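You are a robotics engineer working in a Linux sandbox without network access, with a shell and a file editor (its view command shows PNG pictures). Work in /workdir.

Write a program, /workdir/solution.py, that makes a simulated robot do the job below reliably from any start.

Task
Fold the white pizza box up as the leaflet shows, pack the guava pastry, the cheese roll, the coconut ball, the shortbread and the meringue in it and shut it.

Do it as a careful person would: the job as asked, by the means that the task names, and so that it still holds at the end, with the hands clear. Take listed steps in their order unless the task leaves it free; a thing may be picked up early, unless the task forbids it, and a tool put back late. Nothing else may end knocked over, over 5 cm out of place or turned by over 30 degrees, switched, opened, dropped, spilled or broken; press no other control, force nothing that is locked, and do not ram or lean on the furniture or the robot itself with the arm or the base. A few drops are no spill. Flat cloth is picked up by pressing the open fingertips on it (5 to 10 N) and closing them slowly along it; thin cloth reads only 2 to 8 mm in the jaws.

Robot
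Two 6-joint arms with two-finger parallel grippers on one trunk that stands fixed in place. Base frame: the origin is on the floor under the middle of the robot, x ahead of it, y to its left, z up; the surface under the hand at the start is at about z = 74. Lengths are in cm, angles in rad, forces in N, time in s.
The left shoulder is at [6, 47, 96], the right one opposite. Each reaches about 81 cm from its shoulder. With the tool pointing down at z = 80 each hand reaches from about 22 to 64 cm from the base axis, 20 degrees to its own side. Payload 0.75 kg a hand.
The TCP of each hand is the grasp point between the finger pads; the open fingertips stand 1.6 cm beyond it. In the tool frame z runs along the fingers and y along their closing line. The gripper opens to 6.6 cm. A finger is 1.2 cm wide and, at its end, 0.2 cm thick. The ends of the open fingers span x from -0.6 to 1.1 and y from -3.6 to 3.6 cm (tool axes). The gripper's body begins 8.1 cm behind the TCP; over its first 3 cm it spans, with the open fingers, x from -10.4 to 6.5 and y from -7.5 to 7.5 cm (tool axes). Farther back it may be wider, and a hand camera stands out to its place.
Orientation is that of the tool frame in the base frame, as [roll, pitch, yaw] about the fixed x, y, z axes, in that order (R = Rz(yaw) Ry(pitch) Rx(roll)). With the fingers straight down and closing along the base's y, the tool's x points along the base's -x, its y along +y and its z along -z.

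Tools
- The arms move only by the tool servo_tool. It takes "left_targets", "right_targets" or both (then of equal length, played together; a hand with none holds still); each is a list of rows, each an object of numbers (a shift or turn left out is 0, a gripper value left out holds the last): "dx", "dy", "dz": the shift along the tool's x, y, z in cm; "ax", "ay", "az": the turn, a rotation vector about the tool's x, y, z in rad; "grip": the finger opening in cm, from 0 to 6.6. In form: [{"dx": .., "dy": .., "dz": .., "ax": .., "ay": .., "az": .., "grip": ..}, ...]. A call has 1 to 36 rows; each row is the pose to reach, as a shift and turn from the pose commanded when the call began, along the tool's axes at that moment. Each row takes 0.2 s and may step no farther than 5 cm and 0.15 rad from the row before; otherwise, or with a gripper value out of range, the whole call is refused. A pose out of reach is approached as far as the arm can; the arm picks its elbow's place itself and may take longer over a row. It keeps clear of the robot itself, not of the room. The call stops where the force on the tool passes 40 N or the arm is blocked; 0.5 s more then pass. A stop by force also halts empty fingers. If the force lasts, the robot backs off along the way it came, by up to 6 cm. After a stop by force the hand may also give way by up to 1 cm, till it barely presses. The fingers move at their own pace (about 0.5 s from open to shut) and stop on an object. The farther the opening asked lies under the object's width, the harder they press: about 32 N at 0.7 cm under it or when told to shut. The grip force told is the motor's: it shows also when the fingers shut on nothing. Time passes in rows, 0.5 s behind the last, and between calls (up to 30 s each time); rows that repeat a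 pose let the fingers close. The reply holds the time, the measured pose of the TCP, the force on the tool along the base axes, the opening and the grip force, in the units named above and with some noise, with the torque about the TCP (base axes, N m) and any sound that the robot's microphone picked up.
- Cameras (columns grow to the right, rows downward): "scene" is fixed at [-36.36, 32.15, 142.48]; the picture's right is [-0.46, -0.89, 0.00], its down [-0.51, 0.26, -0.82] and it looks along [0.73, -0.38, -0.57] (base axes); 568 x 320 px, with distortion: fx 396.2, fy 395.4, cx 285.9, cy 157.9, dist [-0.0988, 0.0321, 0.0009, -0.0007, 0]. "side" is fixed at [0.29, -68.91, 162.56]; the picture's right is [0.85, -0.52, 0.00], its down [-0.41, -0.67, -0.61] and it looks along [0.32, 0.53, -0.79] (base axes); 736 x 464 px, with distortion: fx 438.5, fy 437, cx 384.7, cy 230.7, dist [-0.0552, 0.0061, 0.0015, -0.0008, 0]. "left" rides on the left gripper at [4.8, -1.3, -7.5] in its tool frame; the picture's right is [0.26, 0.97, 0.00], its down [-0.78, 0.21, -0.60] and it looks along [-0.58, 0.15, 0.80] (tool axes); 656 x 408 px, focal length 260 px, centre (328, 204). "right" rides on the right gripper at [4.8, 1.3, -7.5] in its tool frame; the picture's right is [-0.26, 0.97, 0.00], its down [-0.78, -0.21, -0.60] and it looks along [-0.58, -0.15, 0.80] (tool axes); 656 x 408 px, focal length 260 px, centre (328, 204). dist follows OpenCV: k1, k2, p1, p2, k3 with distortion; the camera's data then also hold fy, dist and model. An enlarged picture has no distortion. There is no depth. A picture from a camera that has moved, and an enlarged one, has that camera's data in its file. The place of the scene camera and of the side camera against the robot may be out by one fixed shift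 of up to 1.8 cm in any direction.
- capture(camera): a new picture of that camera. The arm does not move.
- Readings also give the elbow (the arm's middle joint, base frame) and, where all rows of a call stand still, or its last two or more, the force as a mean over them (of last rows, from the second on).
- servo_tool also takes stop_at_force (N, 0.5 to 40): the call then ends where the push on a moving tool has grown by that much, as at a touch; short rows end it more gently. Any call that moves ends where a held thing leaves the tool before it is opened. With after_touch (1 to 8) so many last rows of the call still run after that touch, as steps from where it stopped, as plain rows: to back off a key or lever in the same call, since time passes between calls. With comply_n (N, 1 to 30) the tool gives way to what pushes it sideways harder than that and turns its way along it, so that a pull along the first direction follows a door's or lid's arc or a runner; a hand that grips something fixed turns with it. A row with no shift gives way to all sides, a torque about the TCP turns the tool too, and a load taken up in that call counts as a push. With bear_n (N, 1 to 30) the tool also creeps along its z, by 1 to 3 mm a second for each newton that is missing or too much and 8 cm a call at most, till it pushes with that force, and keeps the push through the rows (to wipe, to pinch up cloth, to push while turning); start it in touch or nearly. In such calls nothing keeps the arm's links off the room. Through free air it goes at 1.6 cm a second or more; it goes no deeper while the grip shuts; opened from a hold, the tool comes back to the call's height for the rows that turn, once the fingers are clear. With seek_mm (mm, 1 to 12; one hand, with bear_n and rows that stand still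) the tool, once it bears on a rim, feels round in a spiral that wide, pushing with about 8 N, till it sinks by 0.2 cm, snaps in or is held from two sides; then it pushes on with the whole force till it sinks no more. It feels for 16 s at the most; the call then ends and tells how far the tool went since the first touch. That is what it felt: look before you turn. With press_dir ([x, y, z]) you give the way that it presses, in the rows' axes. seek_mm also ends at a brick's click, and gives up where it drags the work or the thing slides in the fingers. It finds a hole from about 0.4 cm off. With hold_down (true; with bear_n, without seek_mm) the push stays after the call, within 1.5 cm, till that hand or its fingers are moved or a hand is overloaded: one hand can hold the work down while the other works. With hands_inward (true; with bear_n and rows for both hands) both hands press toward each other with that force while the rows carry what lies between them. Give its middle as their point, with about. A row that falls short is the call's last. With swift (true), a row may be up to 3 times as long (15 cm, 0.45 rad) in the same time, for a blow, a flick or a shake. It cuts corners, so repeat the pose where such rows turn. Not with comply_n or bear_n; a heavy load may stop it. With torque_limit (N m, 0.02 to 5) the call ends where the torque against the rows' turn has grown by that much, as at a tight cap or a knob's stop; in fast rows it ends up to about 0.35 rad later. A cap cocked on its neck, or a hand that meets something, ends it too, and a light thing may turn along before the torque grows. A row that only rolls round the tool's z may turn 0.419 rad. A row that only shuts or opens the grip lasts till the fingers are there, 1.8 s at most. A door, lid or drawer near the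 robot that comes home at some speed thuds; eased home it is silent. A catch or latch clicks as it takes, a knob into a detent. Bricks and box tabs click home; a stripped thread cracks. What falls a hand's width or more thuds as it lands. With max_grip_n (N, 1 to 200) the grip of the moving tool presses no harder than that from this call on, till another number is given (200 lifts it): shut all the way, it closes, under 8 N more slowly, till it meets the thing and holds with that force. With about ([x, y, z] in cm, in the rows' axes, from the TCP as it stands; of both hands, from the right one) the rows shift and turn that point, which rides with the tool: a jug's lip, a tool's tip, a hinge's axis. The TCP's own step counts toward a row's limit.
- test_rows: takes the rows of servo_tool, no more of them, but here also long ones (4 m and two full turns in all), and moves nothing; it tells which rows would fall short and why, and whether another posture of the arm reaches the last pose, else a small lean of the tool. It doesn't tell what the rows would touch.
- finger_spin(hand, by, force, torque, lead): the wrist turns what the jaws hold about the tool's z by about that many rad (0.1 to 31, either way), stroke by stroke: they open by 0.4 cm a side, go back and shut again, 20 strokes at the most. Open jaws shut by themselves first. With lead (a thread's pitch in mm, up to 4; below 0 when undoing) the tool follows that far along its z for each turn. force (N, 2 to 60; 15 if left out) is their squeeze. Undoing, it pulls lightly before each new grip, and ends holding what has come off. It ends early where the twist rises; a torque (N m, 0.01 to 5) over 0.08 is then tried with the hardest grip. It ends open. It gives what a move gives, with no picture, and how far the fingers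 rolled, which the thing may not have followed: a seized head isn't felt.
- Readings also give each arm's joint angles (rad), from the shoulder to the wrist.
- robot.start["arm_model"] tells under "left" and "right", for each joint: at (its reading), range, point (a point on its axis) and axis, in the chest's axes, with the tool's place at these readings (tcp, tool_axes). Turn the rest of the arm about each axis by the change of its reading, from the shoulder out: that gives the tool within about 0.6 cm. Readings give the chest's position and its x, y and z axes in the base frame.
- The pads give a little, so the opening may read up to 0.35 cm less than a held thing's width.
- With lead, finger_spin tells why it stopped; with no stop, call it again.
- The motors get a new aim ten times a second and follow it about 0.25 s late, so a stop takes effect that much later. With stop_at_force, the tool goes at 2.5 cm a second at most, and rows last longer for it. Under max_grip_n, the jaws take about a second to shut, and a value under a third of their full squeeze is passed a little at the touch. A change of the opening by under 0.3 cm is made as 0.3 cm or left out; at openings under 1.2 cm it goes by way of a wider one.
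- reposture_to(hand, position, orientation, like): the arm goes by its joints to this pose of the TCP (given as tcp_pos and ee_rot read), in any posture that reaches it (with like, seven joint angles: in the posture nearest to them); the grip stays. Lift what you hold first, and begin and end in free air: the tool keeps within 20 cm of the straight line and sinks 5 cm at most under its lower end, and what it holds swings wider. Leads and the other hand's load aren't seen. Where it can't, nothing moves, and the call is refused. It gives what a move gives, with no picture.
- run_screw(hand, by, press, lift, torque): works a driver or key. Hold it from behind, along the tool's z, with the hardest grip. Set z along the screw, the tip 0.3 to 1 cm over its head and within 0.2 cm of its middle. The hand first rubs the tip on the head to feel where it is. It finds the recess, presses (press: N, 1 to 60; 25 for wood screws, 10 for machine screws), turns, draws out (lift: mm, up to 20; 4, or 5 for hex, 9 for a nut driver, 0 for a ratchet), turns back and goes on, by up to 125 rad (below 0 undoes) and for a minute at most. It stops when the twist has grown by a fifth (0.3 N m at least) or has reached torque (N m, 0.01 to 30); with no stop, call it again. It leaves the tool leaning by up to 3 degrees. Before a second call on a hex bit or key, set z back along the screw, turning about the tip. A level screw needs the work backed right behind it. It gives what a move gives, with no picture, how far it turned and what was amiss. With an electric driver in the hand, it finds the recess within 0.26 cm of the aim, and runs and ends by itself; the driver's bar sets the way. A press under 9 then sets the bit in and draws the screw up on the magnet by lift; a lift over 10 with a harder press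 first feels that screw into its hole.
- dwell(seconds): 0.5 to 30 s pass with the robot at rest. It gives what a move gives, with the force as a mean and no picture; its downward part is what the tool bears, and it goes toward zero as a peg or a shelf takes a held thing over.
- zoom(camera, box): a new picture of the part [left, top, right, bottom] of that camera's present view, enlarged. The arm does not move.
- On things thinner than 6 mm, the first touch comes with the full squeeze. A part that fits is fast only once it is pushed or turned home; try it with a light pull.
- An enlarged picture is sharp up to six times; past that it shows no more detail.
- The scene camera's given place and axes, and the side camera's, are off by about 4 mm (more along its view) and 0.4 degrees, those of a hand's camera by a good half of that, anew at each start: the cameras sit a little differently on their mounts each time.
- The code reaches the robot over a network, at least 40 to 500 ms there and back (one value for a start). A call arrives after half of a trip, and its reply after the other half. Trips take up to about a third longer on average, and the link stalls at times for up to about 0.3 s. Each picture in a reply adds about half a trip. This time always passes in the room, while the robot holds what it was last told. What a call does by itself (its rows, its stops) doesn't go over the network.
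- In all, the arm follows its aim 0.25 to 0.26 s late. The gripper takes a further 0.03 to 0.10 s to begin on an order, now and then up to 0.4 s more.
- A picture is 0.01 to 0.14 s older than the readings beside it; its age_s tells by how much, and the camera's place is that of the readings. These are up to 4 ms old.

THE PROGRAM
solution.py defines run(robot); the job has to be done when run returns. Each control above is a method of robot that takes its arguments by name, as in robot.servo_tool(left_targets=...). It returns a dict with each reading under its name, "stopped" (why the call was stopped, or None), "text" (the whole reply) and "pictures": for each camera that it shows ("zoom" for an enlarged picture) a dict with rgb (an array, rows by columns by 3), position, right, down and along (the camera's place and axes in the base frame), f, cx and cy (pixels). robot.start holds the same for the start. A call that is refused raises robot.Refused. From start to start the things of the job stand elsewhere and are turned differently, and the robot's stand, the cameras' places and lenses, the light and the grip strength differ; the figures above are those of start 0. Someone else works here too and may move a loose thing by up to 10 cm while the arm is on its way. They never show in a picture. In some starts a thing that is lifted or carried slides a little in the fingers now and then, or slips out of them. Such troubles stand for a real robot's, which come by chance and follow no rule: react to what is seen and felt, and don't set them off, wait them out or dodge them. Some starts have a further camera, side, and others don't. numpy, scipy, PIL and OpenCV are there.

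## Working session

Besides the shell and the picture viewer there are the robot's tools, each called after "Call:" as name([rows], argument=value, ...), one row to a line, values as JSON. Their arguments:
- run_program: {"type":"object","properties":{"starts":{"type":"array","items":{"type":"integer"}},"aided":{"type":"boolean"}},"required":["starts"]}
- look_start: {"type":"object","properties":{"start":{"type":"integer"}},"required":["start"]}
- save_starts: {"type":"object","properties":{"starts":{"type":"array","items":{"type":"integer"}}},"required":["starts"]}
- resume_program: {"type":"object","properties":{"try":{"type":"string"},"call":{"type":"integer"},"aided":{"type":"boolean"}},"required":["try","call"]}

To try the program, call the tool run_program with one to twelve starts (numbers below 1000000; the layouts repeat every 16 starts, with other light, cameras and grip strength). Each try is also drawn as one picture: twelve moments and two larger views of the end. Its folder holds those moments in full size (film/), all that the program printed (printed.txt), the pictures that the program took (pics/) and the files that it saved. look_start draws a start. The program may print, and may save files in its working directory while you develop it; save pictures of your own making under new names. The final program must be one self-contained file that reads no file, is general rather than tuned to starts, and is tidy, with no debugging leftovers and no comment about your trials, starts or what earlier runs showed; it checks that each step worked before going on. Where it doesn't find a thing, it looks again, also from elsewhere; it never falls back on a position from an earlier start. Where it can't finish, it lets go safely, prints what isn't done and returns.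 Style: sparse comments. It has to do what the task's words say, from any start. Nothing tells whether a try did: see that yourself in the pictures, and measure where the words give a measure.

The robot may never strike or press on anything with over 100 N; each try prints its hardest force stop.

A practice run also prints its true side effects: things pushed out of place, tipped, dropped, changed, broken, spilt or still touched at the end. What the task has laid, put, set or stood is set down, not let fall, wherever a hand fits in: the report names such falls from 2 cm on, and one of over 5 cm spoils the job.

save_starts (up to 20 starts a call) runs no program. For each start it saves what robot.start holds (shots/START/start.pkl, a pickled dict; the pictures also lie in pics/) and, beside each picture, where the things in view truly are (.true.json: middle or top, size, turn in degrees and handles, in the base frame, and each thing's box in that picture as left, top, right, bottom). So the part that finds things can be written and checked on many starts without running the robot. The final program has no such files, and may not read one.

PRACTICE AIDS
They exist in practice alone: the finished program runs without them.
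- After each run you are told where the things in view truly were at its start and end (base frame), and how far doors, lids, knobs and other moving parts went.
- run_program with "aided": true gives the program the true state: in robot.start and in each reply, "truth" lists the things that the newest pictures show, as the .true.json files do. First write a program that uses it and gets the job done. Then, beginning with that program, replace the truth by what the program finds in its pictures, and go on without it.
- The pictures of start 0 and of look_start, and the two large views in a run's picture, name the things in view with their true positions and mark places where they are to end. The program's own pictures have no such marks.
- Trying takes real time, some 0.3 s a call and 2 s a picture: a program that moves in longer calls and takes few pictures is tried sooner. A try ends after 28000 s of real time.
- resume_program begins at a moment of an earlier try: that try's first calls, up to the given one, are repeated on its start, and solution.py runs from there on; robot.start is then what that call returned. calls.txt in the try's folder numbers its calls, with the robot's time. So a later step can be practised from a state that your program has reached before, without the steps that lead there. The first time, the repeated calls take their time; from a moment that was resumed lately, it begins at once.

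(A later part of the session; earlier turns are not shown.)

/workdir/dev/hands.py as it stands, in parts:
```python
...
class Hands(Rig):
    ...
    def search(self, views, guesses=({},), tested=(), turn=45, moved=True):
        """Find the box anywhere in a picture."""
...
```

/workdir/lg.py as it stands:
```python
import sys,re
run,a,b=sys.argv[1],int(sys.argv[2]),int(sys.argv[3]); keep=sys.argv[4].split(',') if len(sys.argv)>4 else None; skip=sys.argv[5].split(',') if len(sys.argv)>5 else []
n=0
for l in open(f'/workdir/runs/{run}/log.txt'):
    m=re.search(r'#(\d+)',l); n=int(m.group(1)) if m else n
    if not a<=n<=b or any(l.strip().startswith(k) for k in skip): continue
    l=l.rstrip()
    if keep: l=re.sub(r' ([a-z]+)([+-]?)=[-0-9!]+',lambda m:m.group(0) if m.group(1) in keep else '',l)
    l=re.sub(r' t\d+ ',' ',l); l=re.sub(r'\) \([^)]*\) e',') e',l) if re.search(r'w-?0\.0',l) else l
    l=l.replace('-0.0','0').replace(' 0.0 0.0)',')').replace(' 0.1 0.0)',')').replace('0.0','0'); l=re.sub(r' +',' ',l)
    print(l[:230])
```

```bash
cd /workdir; python3 lg.py 051_start46 225 282 front,top,inner,fear learn | cut -c1-190
```

```text
dither 112 #225 l (-5.9 4.8 4.7) e(-0.4 -0.5 -0.4) F(3 -12 -1) w00/23 box(34.2 -22.0 -2.0) fear+=90 inner=8 fear-=90 front=88 top=98
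poke 120 #226 l (-5.4 5.2 4.0) e(0.1 -0.3 0.4) F(-4 6 7) w00/23 box(34.2 -22.0 -2.0) fear+=90 inner=20 fear-=90 front=88 top=98
regrasp #227 r (4.0 10.7 0.3) (3.9 4.1 0.3) e(-0.1 0 0) F(-1 -3 15) w6.60/0 box(33.7 -20.6 -5.0) fear+=90 inner=20 front=88 fear-=90 top=98
poke 140 #228 l (-5.6 6.0 2.4) e(-0.1 -0.1 -0.3) F(-3 3 4) w00/22 box(33.7 -20.6 -6.0) fear+=90 inner=34 fear-=90 front=88 top=98
closing #229 r (4.2 10.3 1.0) (4.2 6.0 1.0) e(0.2 0 0.4) F(-4 -5 0) w4.29/28 box(33.0 -20.4 -11.0 0.7 3.0) fear+=90 inner=40 front=88 fear-=90 top=97
squeeze #231 r (4.0 10.4 1.5) (4.0 6.2 1.1) e(0 0.5 0.6) F(3 5 4) w4.26/27 box(32.9 -20.3 -11.0 0.6 3.0) fear+=90 inner=40 front=88 top=97 fear-=90
squeeze #232 r (4.0 10.4 2.0) (4.0 6.2 1.3) e(0 0.5 0.9) F(2 5 7) w4.32/28 box(32.9 -20.3 -11.0 0.7 4.0) fear+=90 inner=39 front=89 top=97 fear-=90
squeeze #233 r (4.2 10 1.1) (4.3 5.9 0.9) e(0.2 0.2 0.4) F(-4 -5 1) w4.19/26 box(33.3 -20.8 -9.0 0.7 2.0) fear+=90 inner=41 front=88 top=97 fear-=90
squeeze #234 r (4.1 10.3 1.6) (4.1 6.1 1.1) e(0.1 0.4 0.6) F(2 5 5) w4.19/25 box(33.1 -20.5 -10 0.6 3.0) fear+=90 inner=41 front=88 top=97 fear-=90
squeeze #235 r (4.3 10.3 2.1) (4.2 6.1 1.4) e(0.2 0.4 0.9) F(1 4 9) w4.26/27 box(33.2 -20.5 -10 0.8 4.0) fear+=90 inner=41 front=89 top=96 fear-=90
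squeeze #236 r (4.2 10 1.1) (4.2 6.0 0.9) e(0.2 0.2 0.5) F(-4 -6 1) w4.09/28 box(33.5 -21.1 -7.0 0.9 2.0) fear+=90 inner=42 front=88 top=96 fear-=90
squeeze #237 r (4.2 10.3 2.0) (4.1 6.2 1.3) e(0.2 0.4 0.8) F(3 4 7) w4.09/28 box(33.3 -20.7 -8.0 0.8 4.0) fear+=90 inner=42 front=88 top=96 fear-=90
squeeze #238 r (4.2 10.3 2.4) (4.2 6.3 1.5) e(0.2 0.4 1.0) F(1 3 11) w4.16/29 box(33.3 -20.7 -8.0 0.8 4.0) fear+=90 inner=52 front=90 top=86 fear-=90
squeeze #239 r (4.3 10 1.1) (4.3 6.1 0.9) e(0.3 0.2 0.5) F(-5 -5 2) w3.83/28 box(33.7 -21.4 -5.0 0.8 2.0) fear+=89 inner=56 front=87 top=85 fear-=89
squeeze #240 r (4.1 10.2 2.0) (4.1 6.5 1.3) e(0.1 0.4 0.8) F(2 3 8) w3.83/28 box(33.5 -21.0 -5.0 0.7 4.0) fear+=90 inner=67 front=90 top=74 fear-=90
squeeze #241 r (4.2 10.3 2.5) (4.2 6.5 1.5) e(0.2 0.4 1.0) F(-0 2 12) w3.96/29 box(33.6 -21.0 -5.0 0.8 5.0) fear+=91 inner=68 front=91 top=73 fear-=91
squeeze #242 r (4.3 9.8 1.1) (4.3 6.3 0.9) e(0.3 0.1 0.4) F(-5 -6 1) w3.50/23 box(33.8 -21.6 -3.0 0.9 2.0) fear+=89 inner=79 front=88 top=67 fear-=89
squeeze #243 r (4.1 10.1 2.3) (4.1 6.8 1.5) e(0.1 0.3 0.9) F(2 2 9) w3.46/29 box(33.7 -21.2 -3.0 0.8 4.0) fear+=92 inner=94 front=91 top=52 fear-=92
squeeze #244 r (4.1 10.2 2.4) (4.1 6.7 1.5) e(0.1 0.3 1.0) F(3 2 10) w3.56/29 box(33.7 -21.2 -3.0 0.8 5.0) fear+=93 inner=93 front=91 top=53 fear-=93
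squeeze #245 r (4.1 9.9 1.1) (4.1 6.8 1.0) e(0.1 0.2 0.5) F(-4 -3 1) w3.14/23 box(33.7 -21.5 -3.0 1.1 3.0) fear+=89 inner=104 front=88 top=45 fear-=89
squeeze #246 r (4.1 10.3 2.3) (4.1 7.1 1.5) e(0.1 0.4 1.0) F(2 2 11) w3.27/29 box(33.6 -21.1 -3.0 0.8 4.0) fear+=92 inner=108 front=91 top=41 fear-=92
squeeze #247 r (4.1 10.3 2.3) (4.1 7.2 1.5) e(0.1 0.5 1.0) F(2 2 9) w3.27/28 box(33.6 -21.1 -3.0 0.8 4.0) fear+=92 inner=108 front=91 top=41 fear-=92
squeeze #248 r (4.2 10 1.1) (4.2 7.0 1.0) e(0.2 0.2 0.5) F(-4 -6 2) w2.94/23 box(33.8 -21.5 -3.0 1.2 4.0) fear+=90 inner=115 front=89 top=36 fear-=90
squeeze #249 r (4.1 10.4 2.3) (4.1 7.5 1.6) e(0.1 0.5 1.1) F(3 3 10) w3.07/29 box(33.7 -21.0 -3.0 0.8 5.0) fear+=91 inner=116 front=91 top=35 fear-=91
squeeze #250 r (4.2 10.4 2.4) (4.1 7.4 1.6) e(0.2 0.6 1.1) F(3 4 9) w3.07/29 box(33.7 -21.0 -3.0 0.8 5.0) fear+=91 inner=116 front=91 top=35 fear-=91
squeeze #251 r (4.2 10 1.1) (4.2 7.2 1.0) e(0.2 0.2 0.5) F(-4 -7 0) w2.81/26 box(33.8 -21.4 -3.0 1.3 4.0) fear+=90 inner=121 front=90 top=30 fear-=90
free #253 r (4.1 12.1 9.9) (4.1 5.5 10) e(0.1 -0.2 -0.3) F(1 -1 -4) w6.60/0 box(33.9 -21.9 -3.0) inner=64 top=49 fear+=83 front=53 fear-=83
 ok r #256 n243 s0.94 u1 at(35.1 -22.0 -2.7) off(1.2 -0.1 0.3) front=46!53 top=69!49 inner=52!64 fear+=76!83 fear-=76!83
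sprung #256 r (-4.0 1.2 18.8) (2.6 1.1 18.9) e(0.2 -0.2 -0.1) F(4 5 0) w6.60/0 box(33.9 -21.9 -3.0) inner=64 top=49 front=53 fear-=83 fear+=83
 ok r #258 n115 s0.88 u2 at(35.1 -22.0 -2.8) off(1.2 -0.1 0.2) front=49!53 top=67!49 inner=54!64 fear+=76!83 fear-=76!83
raised #260 r (4.2 10.7 4.3) (4.1 7.0 0.4) e(0.2 0 -0.1) F(6 5 14) w5.38/0 box(33.9 -21.9 -3.0) fear+=91 inner=58 front=88 top=53 fear-=91
poke 85 #262 l (-5.6 5.9 5.6) e(-0.1 0.2 -0.7) F(-3 10 2) w00/23 box(33.8 -21.9 -3.0) fear+=91 inner=58 front=88 top=53 fear-=91
dither 98 #264 l (-5.8 5.6 5.1) e(-0.3 0 -1.0) F(4 -11 -4) w00/23 box(33.8 -21.9 -3.0) fear+=91 inner=65 front=88 top=52 fear-=91
dither 102 #265 l (-5.8 5.5 4.9) e(-0.3 -0.1 -1.0) F(4 -12 -4) w00/22 box(33.8 -21.9 -3.0) fear+=91 inner=68 front=88 top=52 fear-=91
dither 106 #266 l (-6.0 5.4 5.0) e(-0.5 -0.1 -0.8) F(4 -12 -4) w00/23 box(33.8 -21.9 -3.0) fear+=90 inner=70 front=88 fear-=90 top=51
dither 110 #267 l (-6.0 5.4 4.7) e(-0.5 -0.1 -0.9) F(4 -12 -3) w00/23 box(33.8 -21.9 -3.0) fear+=90 inner=70 fear-=90 front=88 top=51
dither 112 #268 l (-6.0 5.5 4.4) e(-0.5 0 -1.1) F(2 -9 -4) w00/22 box(33.8 -21.9 -3.0) fear+=90 inner=70 fear-=90 front=88 top=52
poke 120 #269 l (-5.5 5.8 3.3) e(0 0.2 -0.6) F(-4 8 3) w00/23 box(33.8 -22.0 -3.0) fear+=90 fear-=90 inner=81 front=88 top=54
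regrasp #270 r (3.7 10.6 0.2) (3.7 4.0 0.2) e(-0.3 -0.1 -0.1) F(-2 -6 17) w6.60/0 box(33.6 -21.4 -4.0) fear-=89 inner=77 fear+=89 front=87 top=58
poke 140 #271 l (-5.5 6.4 2.0) e(0 0.4 -0.8) F(-4 7 3) w00/22 box(33.6 -21.4 -4.0) fear-=89 inner=88 fear+=89 front=88 top=58
closing #272 r (4.0 9.7 0.8) (4.0 6.6 0.8) e(0 0 0.2) F(-4 -5 1) w3.10/2 box(33.1 -21.6 -9.0 0.3 1.0) fear+=89 fear-=89 inner=91 front=88 top=64
squeeze #274 r (3.9 9.8 0.6) (3.9 7.7 0.4) e(-0.1 0.4 -0.1) F(5 6 -3) w2.15/1 box(33.2 -21.6 -8.0 0.2 1.0) fear+=90 inner=95 front=89 top=72 fear-=90
squeeze #275 r (3.9 9.6 0.8) (3.8 8.7 0.7) e(0) F(2 2 2) w0.92/29 box(33.8 -22.1 -4.0 0.3 1.0) fear+=90 front=90 inner=110 top=70 fear-=90 stopped in row 4 (right hand): the held thing left 
squeezed 200 #276 r (3.9 9.1 0.4) (3.9 8.2 0.3) e(-0.1 -0.7 -0.3) F(-4 -4 22) w0.82/29 box(33.7 -22.6 -4.0) fear+=90 front=90 inner=108 top=73 fear-=90
eased #277 r (3.8 9.3 0.3) (3.8 8.0 0.3) e(-0.2 -0.6 -0.4) F(-3 -4 20) w1.32/0 box(33.8 -22.7 -4.0) front=90 fear+=90 inner=100 top=80 fear-=90 heard: click, click
free #279 r (3.2 10.6 6.8) (3.2 4.0 7.2) e(-0.8 -1.6 -3.3) F(-1 0 -3) w6.60/0 box(33.1 -26.0 -4.0) top=80 front=90 inner=99 fear+=90 fear-=90
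 NO r #282 n94 s0.28 u1 at(34.4 -22.4 -3.7) off(1.3 3.6 0.3) top=85!80 inner=95!99
 NO r #282 n168 s0.41 u5 at(34.3 -25.0 -3.8) off(1.2 1.0 0.2) top=85!80 inner=95!99
 ok r #282 n191 s0.84 u2 at(34.1 -25.9 -3.6) off(1.0 0.1 0.4) top=85!80 inner=95!99
DONE rolling the front wall in #282 r (-2.7 11.1 14.4) (-2.7 4.5 14.7) e(-0.3 -1.1 -2.5) F(6 6 -1) w6.60/0 box(33.1 -26.0 -4.0) top=80 inner=99 front=90 fear-=90 fear+=90
```

```bash
cd /workdir; ls runs/051_start46 | grep -v 'ck_\|look_'; sed -n 272,284p runs/051_start46/calls.txt | cut -c1-400; grep -h -o 'stopped[^:]*: .*' runs/051*/log.txt | sed 's/[0-9]\+/N/g' | cut -c1-80 | sort | uniq -c; grep -l 'held thing' runs/*/log.txt | wc -l
```

```text
calls.txt
film
film.png
log.txt
pics
printed.txt
solution.py
272 662.4 s servo_tool
273 664.2 s servo_tool
274 665.5 s servo_tool
275 668.0 s servo_tool
276 670.1 s servo_tool
277 671.5 s servo_tool
278 672.9 s servo_tool
279 675.2 s servo_tool
280 678.6 s servo_tool
281 680.2 s servo_tool
282 680.3 s capture
283 686.1 s servo_tool
284 686.1 s capture
      2 stopped in row N (left hand): the force on the tool passed its limit at N N (the
     10 stopped in row N (right hand): the force on the tool passed its limit at N N (th
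     43 stopped in row N (right hand): the held thing left the tool; the commanded pose 
20
```

```bash
cd /workdir; for f in $(grep -l 'held thing' runs/*/log.txt); do echo $f; grep -A3 'held thing' $f | grep -v '^ ' | sed 's/ box(.*top=[0-9]*//' | cut -c1-170; done | head -70
```

```text
runs/018_start11/log.txt
ease      #31 t55 tips [ 14.2  -10.03   2.18] [ 14.19 -10.4    2.51] err [0. 0. 0.] F [ 1. -0. -1.] w 0.5 0.1 box (42.4, -25.4, -9, 74.2, 0) {'bear+': 19.3} ['stopped in 
open      #32 t56 tips [14.15 -8.9   0.85] [ 14.11 -13.74   5.32] err [ 0.3 -0.2  0.3] F [ 9.  7. -4.] w 6.59 0.0 box (42.4, -25.2, -9, 74.2, 0) {'bear+': 14.7} 
off       #33 t57 tips [14.14 -9.6   3.24] [ 14.1  -14.46   7.7 ] err [ 0.3 -0.3  0.3] F [10.  6. -3.] w 6.59 0.0 box (42.4, -25.2, -9, 74.2, 0) {'bear+': 14.7} 
CKPT b call 34
runs/029_start11/log.txt
sweep 2.6 140 #39 t79 r (8.7 -0.1 0.5) (9.7 -0.1 1.7) e(0.0 0.0 0.0) F(0 -1 3) w1.51/2 box(33.4 -25.4 -12.0 0.0 0.0) side+=136 fear+=-4 bear+=-4 stopped in row 25 (right 
up        #40 t81 r (7.3 0.1 5.2) (11.5 -0.1 10.3) e(0.2 0.1 0.2) F(3 4 -6) w6.59/0 box(32.2 -25.0 -12.0 4.2 5.0) side+=70 back=-2
runs/029_start8/log.txt
tilt      #52 t114 r (-11.2 0.2 3.1) (-8.9 0.2 0.4) e(0.0 0.0 0.0) F(4 1 3) w3.52/0 box(43.8 -29.5 0.0 0.0 0.0) side-=26 side+=70 stopped in row 6 (right hand): the held 
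up        #53 t116 r (-12.1 -0.1 10.5) (-7.8 -0.0 5.6) e(0.1 -0.3 -0.2) F(5 3 -4) w6.60/0 box(44.6 -29.6 -1.0 0.0 0.0) side-=26 side+=70
runs/032_start8/log.txt
140       #42 t101 r (6.6 -0.2 0.4) (8.5 -0.2 2.5) e(0.0 0.0 0.0) F(0 0 4) w2.85/2 box(35.8 -29.3 -1.0 0.0 0.0) side+=140 fear+=-16 bear+=-16 stopped in row 3 (right hand
150       #42 t101 r (6.6 -0.2 0.4) (8.5 -0.2 2.5) e(0.0 0.0 0.0) F(0 0 4) w2.85/2 box(35.8 -29.3 -1.0 0.0 0.0) side+=140 fear+=-16 bear+=-16 stopped in row 3 (right hand
160       #42 t101 r (6.6 -0.2 0.4) (8.5 -0.2 2.5) e(0.0 0.0 0.0) F(0 0 4) w2.85/2 box(35.8 -29.3 -1.0 0.0 0.0) side+=140 fear+=-16 bear+=-16 stopped in row 3 (right hand
170       #42 t101 r (6.6 -0.2 0.4) (8.5 -0.2 2.5) e(0.0 0.0 0.0) F(0 0 4) w2.85/2 box(35.8 -29.3 -1.0 0.0 0.0) side+=140 fear+=-16 bear+=-16 stopped in row 3 (right hand
up        #43 t103 r (5.4 -0.1 5.5) (9.8 -0.2 10.5) e(0.1 0.0 0.0) F(4 4 -5) w6.60/0 box(34.7 -29.2 0.0 4.7 11.0) side+=79 fear+=-8 bear+=-8 back=3
runs/035_start11/log.txt
sweep 4.2 147 #61 t141 r (-8.8 0.0 2.3) (-7.3 0.0 0.5) e(0.0 0.0 0.0) F(2 2 3) w2.30/2 box(42.5 -28.9 0.0 0.0 0.0) side-=141 fear-=-14 bear-=-14 side+=80 fear+=-6 stopped
up        #62 t145 r (-13.7 -0.4 7.1) (-7.1 -0.4 7.2) e(-0.1 -0.4 -0.1) F(0 -1 -4) w6.59/0 box(43.1 -29.0 0.0 0.0 0.0) side-=77 bear-=-3 fear-=-3 side+=80
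runs/037_start3/log.txt
sweep 4.2 147 #49 t125 r (6.7 0.2 0.5) (8.4 0.2 2.4) e(0.0 0.0 0.0) F(1 -0 3) w2.54/4 box(29.0 -26.2 11.0 0.1 0.0) side+=144 fear+=-24 bear+=-24 stopped in row 6 (right h
up        #50 t131 r (6.6 -0.1 6.7) (13.2 -0.1 6.6) e(-0.4 -0.1 -0.6) F(0 1 -3) w6.59/0 box(28.6 -26.3 11.0 0.0 0.0) side+=83 fear+=-23 bear+=-23
--
sweep 4.2 147 #112 t262 r (-8.7 -0.2 2.2) (-7.0 -0.1 0.3) e(0.0 0.0 0.0) F(1 1 2) w2.51/6 box(41.6 -23.7 -7.0 0.1 0.0) side-=143 fear-=-21 bear-=-21 side+=82 fear+=-23 st
up        #113 t266 r (-13.5 -0.0 7.3) (-6.9 -0.0 7.4) e(0.0 -0.0 0.1) F(1 2 -5) w6.56/0 box(42.0 -23.8 -7.0 0.0 0.0) side-=81 fear-=-21 bear-=-21 side+=82
--
closing   #254 t624 r (4.5 9.1 0.7) (4.5 5.9 0.8) e(0.0 0.0 0.0) F(2 2 1) w3.27/0 side-=91 side+=92 bear-=62 stopped in row 5 (right hand): the held thing left the tool; 
left off  #255 t626 l (-8.4 9.2 10.8) (-8.4 9.2 10.8) e(-0.3 -0.2 0.2) F(4 -11 -2) w0.00/25 fear-=90 side+=92 side-=91 bear+=65 bear-=62
close 2.4 #256 t628 r (4.2 9.9 1.2) (4.1 7.3 1.2) e(0.2 0.1 0.3) F(-4 -6 2) w2.62/12 fear-=90 side+=92 side-=91 bear+=65 bear-=62
close 1.8 #257 t629 r (4.0 10.1 1.0) (4.0 7.6 0.9) e(-0.0 0.1 0.1) F(4 5 0) w2.51/30 fear-=90 side+=91 side-=91 bear+=65
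runs/037_start5/log.txt
sweep 4.2 147 #58 t153 r (6.5 -0.1 0.4) (8.2 -0.0 2.2) e(0.0 0.0 0.0) F(-1 2 4) w2.43/3 box(29.5 -29.5 9.0 0.0 0.0) side+=147 fear+=-40 bear+=-40 stopped in row 8 (right 
up        #59 t159 r (6.6 -0.2 7.0) (13.2 -0.2 6.9) e(-0.3 -0.2 -0.3) F(-1 1 -4) w6.59/0 box(29.2 -29.5 9.0 0.0 0.0) side+=84 bear+=-26 fear+=-26
--
sweep 4.2 147 #90 t235 r (-8.9 -0.2 2.1) (-7.4 -0.2 0.4) e(0.0 0.0 0.0) F(2 -0 4) w2.24/3 box(41.7 -27.9 1.0 0.0 0.0) side-=141 bear-=-15 fear-=-15 side+=84 bear+=-26 sto
up        #91 t239 r (-13.3 -0.1 7.2) (-6.8 -0.1 7.3) e(0.2 -0.1 -0.1) F(-0 0 -4) w6.55/0 box(42.6 -27.9 0.0 0.1 0.0) side-=77 bear-=-4 fear-=-4 side+=84
runs/037_start8/log.txt
sweep 4.2 147 #78 t189 r (-9.0 0.1 2.3) (-7.4 0.1 0.4) e(0.0 0.0 0.0) F(2 -0 4) w2.48/5 box(42.3 -29.6 0.0 0.0 0.0) side-=137 fear-=-6 bear-=-6 side+=82 fear+=-11 stopped
up        #79 t194 r (-13.6 -0.4 7.0) (-7.0 -0.4 7.0) e(-0.1 -0.4 -0.2) F(-0 -1 -4) w6.60/0 box(42.9 -29.7 0.0 0.0 0.0) side-=77 bear-=-7 fear-=-7 side+=82
--
tilt      #113 t279 r (-0.1 16.0 2.7) (-0.0 13.7 0.4) e(0.0 0.0 0.0) F(-0 -1 -1) w3.22/0 fear-=68 fear+=61 side+=66 side-=70 bear+=66 stopped in row 6 (right hand): the h
up        #114 t284 r (-0.2 20.5 7.3) (-0.2 13.9 7.3) e(-0.2 0.3 0.0) F(0 0 -4) w6.60/0 fear+=61 fear-=68 side-=70 side+=66 bear+=66 bear-=64
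press     #117 t289 r (-0.2 19.8 0.0) (-0.2 13.2 0.1) e(-0.2 -0.3 -0.1) F(-1 1 22) w6.54/0 fear+=61 fear-=68 side+=66 side-=70 bear+=66
--
raised    #185 t475 r (4.0 10.3 0.6) (4.0 7.7 0.2) e(0.0 0.0 0.0) F(-1 0 4) w2.64/3 fear+=100 side+=72 fear-=102 side-=69 bear+=66 stopped in row 19 (right hand): the hel
tilted    #186 t479 r (4.1 10.8 3.7) (4.1 7.7 0.3) e(0.1 -0.1 -0.1) F(-0 3 22) w4.63/0 fear+=103 side+=77 fear-=106 side-=73 bear+=66
near      #187 t482 l (-5.3 11.5 12.1) (-5.3 11.5 12.1) e(0.2 0.1 -0.4) F(2 -1 3) w0.00/19 fear+=103 side+=77 fear-=106 side-=73 bear+=66
poke 85   #188 t486 l (-5.2 5.3 6.1) (-5.2 5.3 6.1) e(0.3 -0.2 0.2) F(-4 16 10) w0.00/19 fear+=110 inner=6 fear-=116 side-=82 side+=84 bear-=63 bear+=66
--
left off  #203 t519 l (-7.9 8.9 8.4) (-7.9 8.9 8.4) e(0.0 0.0 0.0) F(-1 3 -1) w0.00/19 front=32 inner=5 fear-=68 side+=82 side-=77 bear+=66 stopped in row 5 (right hand):
close 2.4 #204 t520 r (4.2 9.6 1.1) (4.2 7.0 1.1) e(0.2 -0.2 0.3) F(-4 -5 2) w2.56/3 front=33 inner=5 fear-=68 side+=81 side-=77 bear+=66
close 1.8 #205 t521 r (4.4 9.7 1.5) (4.4 7.5 1.4) e(0.4 -0.2 0.5) F(5 3 2) w2.22/9 front=38 inner=5 fear-=69 side+=79 side-=75 bear+=66 bear-=63
close 1.4 #206 t523 r (4.5 9.6 1.8) (4.5 7.7 1.7) e(0.5 -0.3 0.8) F(3 1 5) w1.90/14 front=43 inner=4 fear-=70 side+=78 side-=74 bear+=66 bear-=63
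runs/038_start3/log.txt
closing   #254 t625 r (4.4 9.6 0.6) (4.3 6.4 0.6) e(0.0 0.0 0.0) F(1 2 -0) w3.21/3 side-=91 side+=92 bear-=62 stopped in row 7 (right hand): the held thing left the tool;
left off  #255 t627 l (-8.4 9.3 10.6) (-8.4 9.3 10.6) e(-0.3 -0.1 0.1) F(4 -12 -3) w0.00/26 fear-=90 side+=92 side-=91 bear+=65 bear-=62
sq 5      #256 t629 r (4.0 9.7 0.8) (4.0 7.1 0.6) e(0.0 0.1 0.1) F(5 5 -1) w2.57/30 fear-=90 side+=91 side-=91 bear+=65
sq 8      #257 t630 r (4.1 9.8 1.1) (4.1 7.3 0.7) e(0.1 -0.1 0.2) F(3 3 2) w2.57/29 fear-=91 side+=89 side-=89 bear+=65
runs/051_start32/log.txt
sweep 4.2 147 #34 t91 r (7.1 -0.2 0.5) (8.6 -0.2 2.3) e(0.0 0.0 0.0) F(0 -1 4) w2.36/2 box(30.9 -20.0 -22.0 0.0 0.0) side+=140 fear+=-14 bear+=-14 stopped in row 32 (righ
up        #35 t96 r (6.9 -0.1 7.0) (13.5 -0.1 7.0) e(-0.1 -0.1 -0.3) F(-2 -0 -4) w6.59/0 box(30.6 -19.8 -22.0 0.0 0.0) side+=77 bear+=-3 fear+=-2
--
tilt      #47 t120 r (-12.4 -0.1 2.6) (-9.9 -0.1 0.3) e(0.0 0.0 0.0) F(3 1 4) w3.34/0 box(42.0 -28.9 0.0 0.0 0.0) side-=22 side+=77 fear+=-2 stopped in row 22 (right hand
up        #48 t123 r (-16.2 -0.2 7.6) (-9.6 -0.1 7.7) e(0.4 -0.1 0.4) F(1 -2 -4) w6.57/0 box(42.3 -29.0 0.0 0.1 0.0) side-=22 side+=77 fear+=-2
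close     #51 t128 r (-15.3 1.3 0.1) (-9.5 1.2 0.2) e(-0.3 -0.3 -0.0) F(-11 -5 30) w5.85/9 box(42.3 -29.0 0.0 0.0 0.0) side-=22 side+=77 fear+=-2
--
sweep 4.2 147 #60 t159 r (-8.9 -0.2 2.2) (-7.4 -0.2 0.4) e(0.0 0.0 0.0) F(-2 0 2) w2.39/2 box(42.5 -28.6 0.0 0.0 0.0) side-=139 bear-=-12 fear-=-12 side+=77 bear+=-2 stop
up        #61 t164 r (-13.5 -0.1 7.2) (-6.9 -0.1 7.3) e(0.1 -0.1 -0.0) F(-1 0 -4) w6.57/0 box(43.3 -28.5 0.0 0.0 0.0) side-=76 bear-=-3 fear-=-3 side+=77 bear+=-2
DONE folding the sides up #63 t165 r (-15.8 -0.2 8.2) (-9.3 -0.2 8.2) e(0.1 -0.0 -0.1) F(4 5 -2) w6.57/0 box(43.3 -28.5 0.0 0.0 0.0) side-=76 bear-=-3 fear-=-3 side+=77 b
```

```bash
cd /workdir; grep -rh -o 'the held thing left the tool.*' runs/*/log.txt runs/*/printed.txt | cut -c1-260 | sort | uniq -c | sort -k1nr | head; grep -rh -o 'the force on the tool passed.*' runs/*/log.txt runs/*/printed.txt | sed 's/[0-9.]\+/N/g' | cut -c1-300 | awk '{print length, $0}' | sort -nr | uniq | head -4; python3 - <<'E'
import re,glob
# error in free air after each stop of this kind
for f in sorted(glob.glob('/workdir/runs/051*/log.txt')):
    L=[l for l in open(f) if not l.startswith(' ')]
    for i,l in enumerate(L):
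        if 'held thing' in l or 'passed its' in l:
            nx=next((m for m in L[i+1:] if m.startswith(('up','free','DONE','carried','TROUB'))),'')
            e=re.search(r' e\(([^)]*)\)',nx); e=[float(x) for x in e.group(1).split()] if e else [0]
            if max(map(abs,e))>0.7: print(f[-12:-8],l[:16],'held' if 'held' in l else 'force',re.search(r'F\([^)]*\)',l).group(0),'->',nx[:16],e)
E
```

```text
     60 the held thing left the tool; the commanded pose is now the measured one
      1 the held thing left the tool; the comma']
      1 the held thing left the tool; the commanded pose is now the measured one []
131 the force on the tool passed its limit at N N (the readings are from after the stop); the commanded pose is now the measured one []
130 the force on the tool passed its limit at N N (the readings are from after the stop); the commanded pose is now the measured one']
79 the force on the tool passed its limit at N N (the readings are from after the 
78 the force on the tool passed its limit at N N (the readings are from after the
rt32 dither 110 #270  held F(-3 7 1) -> free      #315 t [0.5, 1.5, 2.9]
rt32 raised    #328 t held F(-1 -1 2) -> free      #330 t [-0.6, -1.6, -3.6]
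rt35 dither 106 #191  held F(1 -3 0) -> free      #222 t [0.2, 1.1, 2.1]
rt35 close     #324 t force F(-1 1 4) -> up        #325 t [-1.2, -1.2, -0.3]
rt37 dither 114 #393  held F(-0 3 2) -> free      #415 t [0.7, 1.2, 2.5]
rt37 dither 98 #461 t held F(-1 3 3) -> free      #474 t [1.0, 0.5, 2.1]
rt37 poke 120  #551 t held F(-1 1 2) -> free      #572 t [0.9, 0.0, 1.7]
rt46 poke 85   #164 t held F(2 -5 1) -> free      #204 t [0.3, 1.3, 2.4]
rt46 squeeze   #275 t held F(2 2 2) -> free      #279 t [-0.8, -1.6, -3.3]
```

```bash
cd /workdir; grep -h -B1 -A2 'held thing' runs/051_start3[257]/log.txt runs/051_start46/log.txt | grep -A2 -B1 ' l (.*held' | sed 's/ box(.*top=[0-9]*//; s/ box([^)]*)//; s/ [a-z]*[+-]\?=[-0-9]*//g' | cut -c1-200; grep -h 'passed its' runs/051*/log.txt | sed 's/ box([^)]*)//; s/ [a-z]*[+-]\?=[-0-9]*//g' | cut -c1-170; python3 lg.py 051_start46 160 206 front,top,inner dither | cut -c1-150
```

```text
dither 106 #269 t665 l (-5.9 5.3 4.3) (-5.9 5.3 4.3) e(-0.4 -0.0 -1.1) F(4 -11 -3) w0.00/24
dither 110 #270 t667 l (-5.8 5.3 4.0) (-5.8 5.3 4.0) e(0.0 0.0 0.0) F(-3 7 1) w0.00/25 stopped in row 5 (right hand): the held thing left the tool; the commanded pose is now the measured one
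dither 112 #271 t669 l (-5.7 5.1 5.2) (-5.7 5.1 5.2) e(-0.2 -0.2 0.1) F(4 -11 -4) w0.00/24
poke 120  #272 t670 l (-5.2 5.6 4.1) (-5.2 5.6 4.1) e(0.3 0.0 0.4) F(-4 8 4) w0.00/24
--
poke 120  #189 t525 l (-5.7 5.0 4.3) (-5.7 5.0 4.3) e(-0.2 -0.5 0.6) F(-4 6 9) w0.00/26
dither 106 #191 t528 l (-6.0 5.2 3.7) (-6.0 5.2 3.7) e(0.0 0.0 0.0) F(1 -3 0) w0.00/25 stopped in row 2 (right hand): the held thing left the tool; the commanded pose is now the measured one
dither 110 #192 t530 l (-5.8 5.4 4.8) (-5.8 5.4 4.8) e(-0.3 0.0 -0.4) F(5 -12 -2) w0.00/26
dither 113 #193 t532 l (-5.8 5.4 4.7) (-5.8 5.4 4.7) e(-0.3 0.0 -0.4) F(5 -12 -4) w0.00/25
--
dither 113 #392 t1131 l (-5.5 5.6 5.4) (-5.5 5.6 5.4) e(0.0 -0.1 -0.3) F(2 -8 2) w0.00/25
dither 114 #393 t1134 l (-5.5 5.5 5.4) (-5.5 5.5 5.4) e(0.0 0.0 0.0) F(-0 3 2) w0.00/25 stopped in row 4 (right hand): the held thing left the tool; the commanded pose is now the measured one
poke 120  #394 t1136 l (-5.4 5.4 5.3) (-5.4 5.4 5.3) e(0.1 -0.4 1.0) F(-5 13 13) w0.00/25
dither 106 #396 t1139 l (-5.4 5.5 5.4) (-5.4 5.5 5.4) e(0.1 -0.2 -0.5) F(4 -10 -1) w0.00/25
--
poke 120  #459 t1299 l (-5.6 4.9 4.9) (-5.6 4.9 4.9) e(-0.1 -0.7 1.3) F(-5 10 14) w0.00/23
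dither 98 #461 t1302 l (-5.7 4.7 5.0) (-5.7 4.7 5.0) e(0.0 0.0 0.0) F(-1 3 3) w0.00/24 stopped in row 1 (right hand): the held thing left the tool; the commanded pose is now the measured one
dither 102 #462 t1304 l (-5.8 5.0 5.2) (-5.8 5.0 5.2) e(-0.3 -0.4 -0.4) F(2 -8 -2) w0.00/24
dither 106 #463 t1306 l (-5.8 5.0 5.1) (-5.8 5.0 5.1) e(-0.3 -0.4 -0.4) F(2 -9 -2) w0.00/24
--
dither 114 #550 t1530 l (-6.0 4.8 4.9) (-6.0 4.8 4.9) e(-0.5 -0.5 -0.2) F(3 -8 0) w0.00/25
poke 120  #551 t1532 l (-5.4 4.9 4.5) (-5.4 4.9 4.5) e(0.0 0.0 0.0) F(-1 1 2) w0.00/25 stopped in row 5 (right hand): the held thing left the tool; the commanded pose is now the measured one
dither 106 #553 t1536 l (-6.1 5.1 4.9) (-6.1 5.1 4.9) e(-0.6 -0.2 -0.5) F(4 -11 -2) w0.00/26
dither 110 #554 t1538 l (-6.1 5.1 5.1) (-6.1 5.1 5.1) e(-0.6 -0.3 -0.2) F(2 -9 1) w0.00/25
--
raised    #162 t436 r (3.8 11.3 4.0) (3.9 7.9 0.4) e(-0.1 0.0 -0.0) F(4 8 20) w4.88/4
poke 85   #164 t443 l (-5.3 5.2 6.4) (-5.3 5.2 6.4) e(0.0 0.0 0.0) F(2 -5 1) w0.00/23 stopped in row 14 (right hand): the held thing left the tool; the commanded pose is now the measured one
dither 98 #166 t446 l (-5.4 5.5 5.6) (-5.4 5.5 5.6) e(0.1 0.0 -0.1) F(4 -10 -2) w0.00/22
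dither 102 #167 t448 l (-5.3 5.5 5.5) (-5.3 5.5 5.5) e(0.2 0.1 -0.0) F(4 -9 -0) w0.00/23
squeezed 200 #501 t1209 r (4.3 9.3 0.6) (4.3 9.1 0.5) e(0.0 0.0 0.0) F(-3 -5 1) w0.23/32 stopped in row 3 (left hand): the force on the tool passed its limit at 45 N (the
top 25    #510 t1225 l (-7.2 8.9 3.2) (-7.2 8.9 3.2) e(0.0 0.0 0.0) F(-1 -0 -4) w0.00/0 stopped in row 10 (left hand): the force on the tool passed its limit at 40 N (the
sweep 2.8 133 #836 t2012 r (-13.7 -24.6 0.4) (-7.7 -24.6 0.3) e(0.0 0.0 0.0) F(1 0 2) w5.99/1 stopped in row 14 (right hand): the force on the tool passed its limit at 40
close     #324 t833 r (-14.6 -22.8 0.0) (-8.1 -23.0 0.2) e(0.0 0.0 0.0) F(-1 1 4) w6.51/9 stopped in row 13 (right hand): the force on the tool passed its limit at 40 N (
wings     #737 t1875 r (0.7 0.9 16.0) (0.7 0.9 16.0) e(0.0 0.0 0.0) F(2 -0 4) w0.00/0 stopped in row 11 (right hand): the force on the tool passed its limit at 42 N (the 
lowered   #739 t1880 r (2.1 3.7 15.3) (2.1 3.7 15.3) e(0.0 0.0 0.0) F(1 0 3) w0.03/1 stopped in row 6 (right hand): the force on the tool passed its limit at 40 N (the re
pressed   #741 t1885 r (2.5 4.5 14.6) (2.5 4.5 14.6) e(0.0 0.0 0.0) F(3 2 -2) w0.00/0 stopped in row 12 (right hand): the force on the tool passed its limit at 40 N (the 
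ear       #82 t226 r (-13.4 10.6 0.8) (-10.1 5.5 0.2) e(0.0 0.0 0.0) F(-1 1 4) w6.16/0 stopped in row 12 (right hand): the force on the tool passed its limit at 40 N (the
sweep 3.1 133 #301 t728 r (-13.3 -24.7 0.4) (-7.2 -24.6 0.3) e(0.0 0.0 0.0) F(3 -1 -0) w6.04/0 stopped in row 16 (right hand): the force on the tool passed its limit at 4
wings     #516 t1209 r (1.8 0.3 14.9) (1.8 0.3 14.9) e(0.0 0.0 0.0) F(2 -3 6) w0.00/0 stopped in row 11 (right hand): the force on the tool passed its limit at 49 N (the 
lowered   #518 t1214 r (1.7 3.1 14.7) (1.7 3.1 14.7) e(0.0 0.0 0.0) F(1 1 0) w0.00/0 stopped in row 6 (right hand): the force on the tool passed its limit at 40 N (the re
pressed   #520 t1219 r (2.6 4.4 13.7) (2.6 4.2 13.6) e(0.0 0.0 0.0) F(1 -1 5) w0.17/1 stopped in row 12 (right hand): the force on the tool passed its limit at 42 N (the 
 ok r #160 n136 s0.97 u0 at(35.3 -21.3 -3.4) off(1.1 0 0.6) top=70!76 inner=5!0
raised #162 r (3.8 11.3 4.0) (3.9 7.9 0.4) e(-0.1 0 0) F(4 8 20) w4.88/4 box(34.0 -22.0 -4.0) front=70 top=68
poke 85 #164 l (-5.3 5.2 6.4) e(0) F(2 -5 1) w00/23 box(34.1 -22.1 -4.0) front=78 top=85 inner=3 stopped in row 14 (right hand): the held thing left t
poke 120 #171 l (-5.2 5.2 5.4) e(0.3 -0.4 1.8) F(-4 10 16) w00/23 box(34.2 -22.3 -3.0) front=73 inner=12 top=94
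poke 120 #177 l (-5.2 5.1 5.4) e(0.3 -0.4 1.8) F(-5 10 14) w00/22 box(34.3 -22.4 -3.0) front=72 top=95 inner=12
poke 120 #183 l (-5.2 5.1 5.4) e(0.3 -0.4 1.8) F(-5 10 15) w00/23 box(34.2 -22.4 -3.0) front=72 top=95 inner=12
poke 120 #189 l (-5.2 5.1 5.5) e(0.3 -0.4 1.8) F(-4 8 14) w00/22 box(34.2 -22.3 -3.0) front=71 top=95 inner=12
poke 120 #196 l (-5.2 5.1 5.6) e(0.3 -0.4 1.9) F(-5 9 16) w00/23 box(34.2 -22.5 -3.0) front=68 inner=11 top=96
poke 120 #202 l (-5.3 5.1 5.6) e(0.2 -0.4 2.0) F(-4 10 15) w00/22 box(34.2 -22.7 -3.0) front=67 inner=10 top=98
free #204 r (4.3 15.8 12.8) (4.3 9.2 12.5) e(0.3 1.3 2.4) F(1 -1 -4) w6.60/0 box(33.1 -22.7 -5.0) top=73 front=39
```

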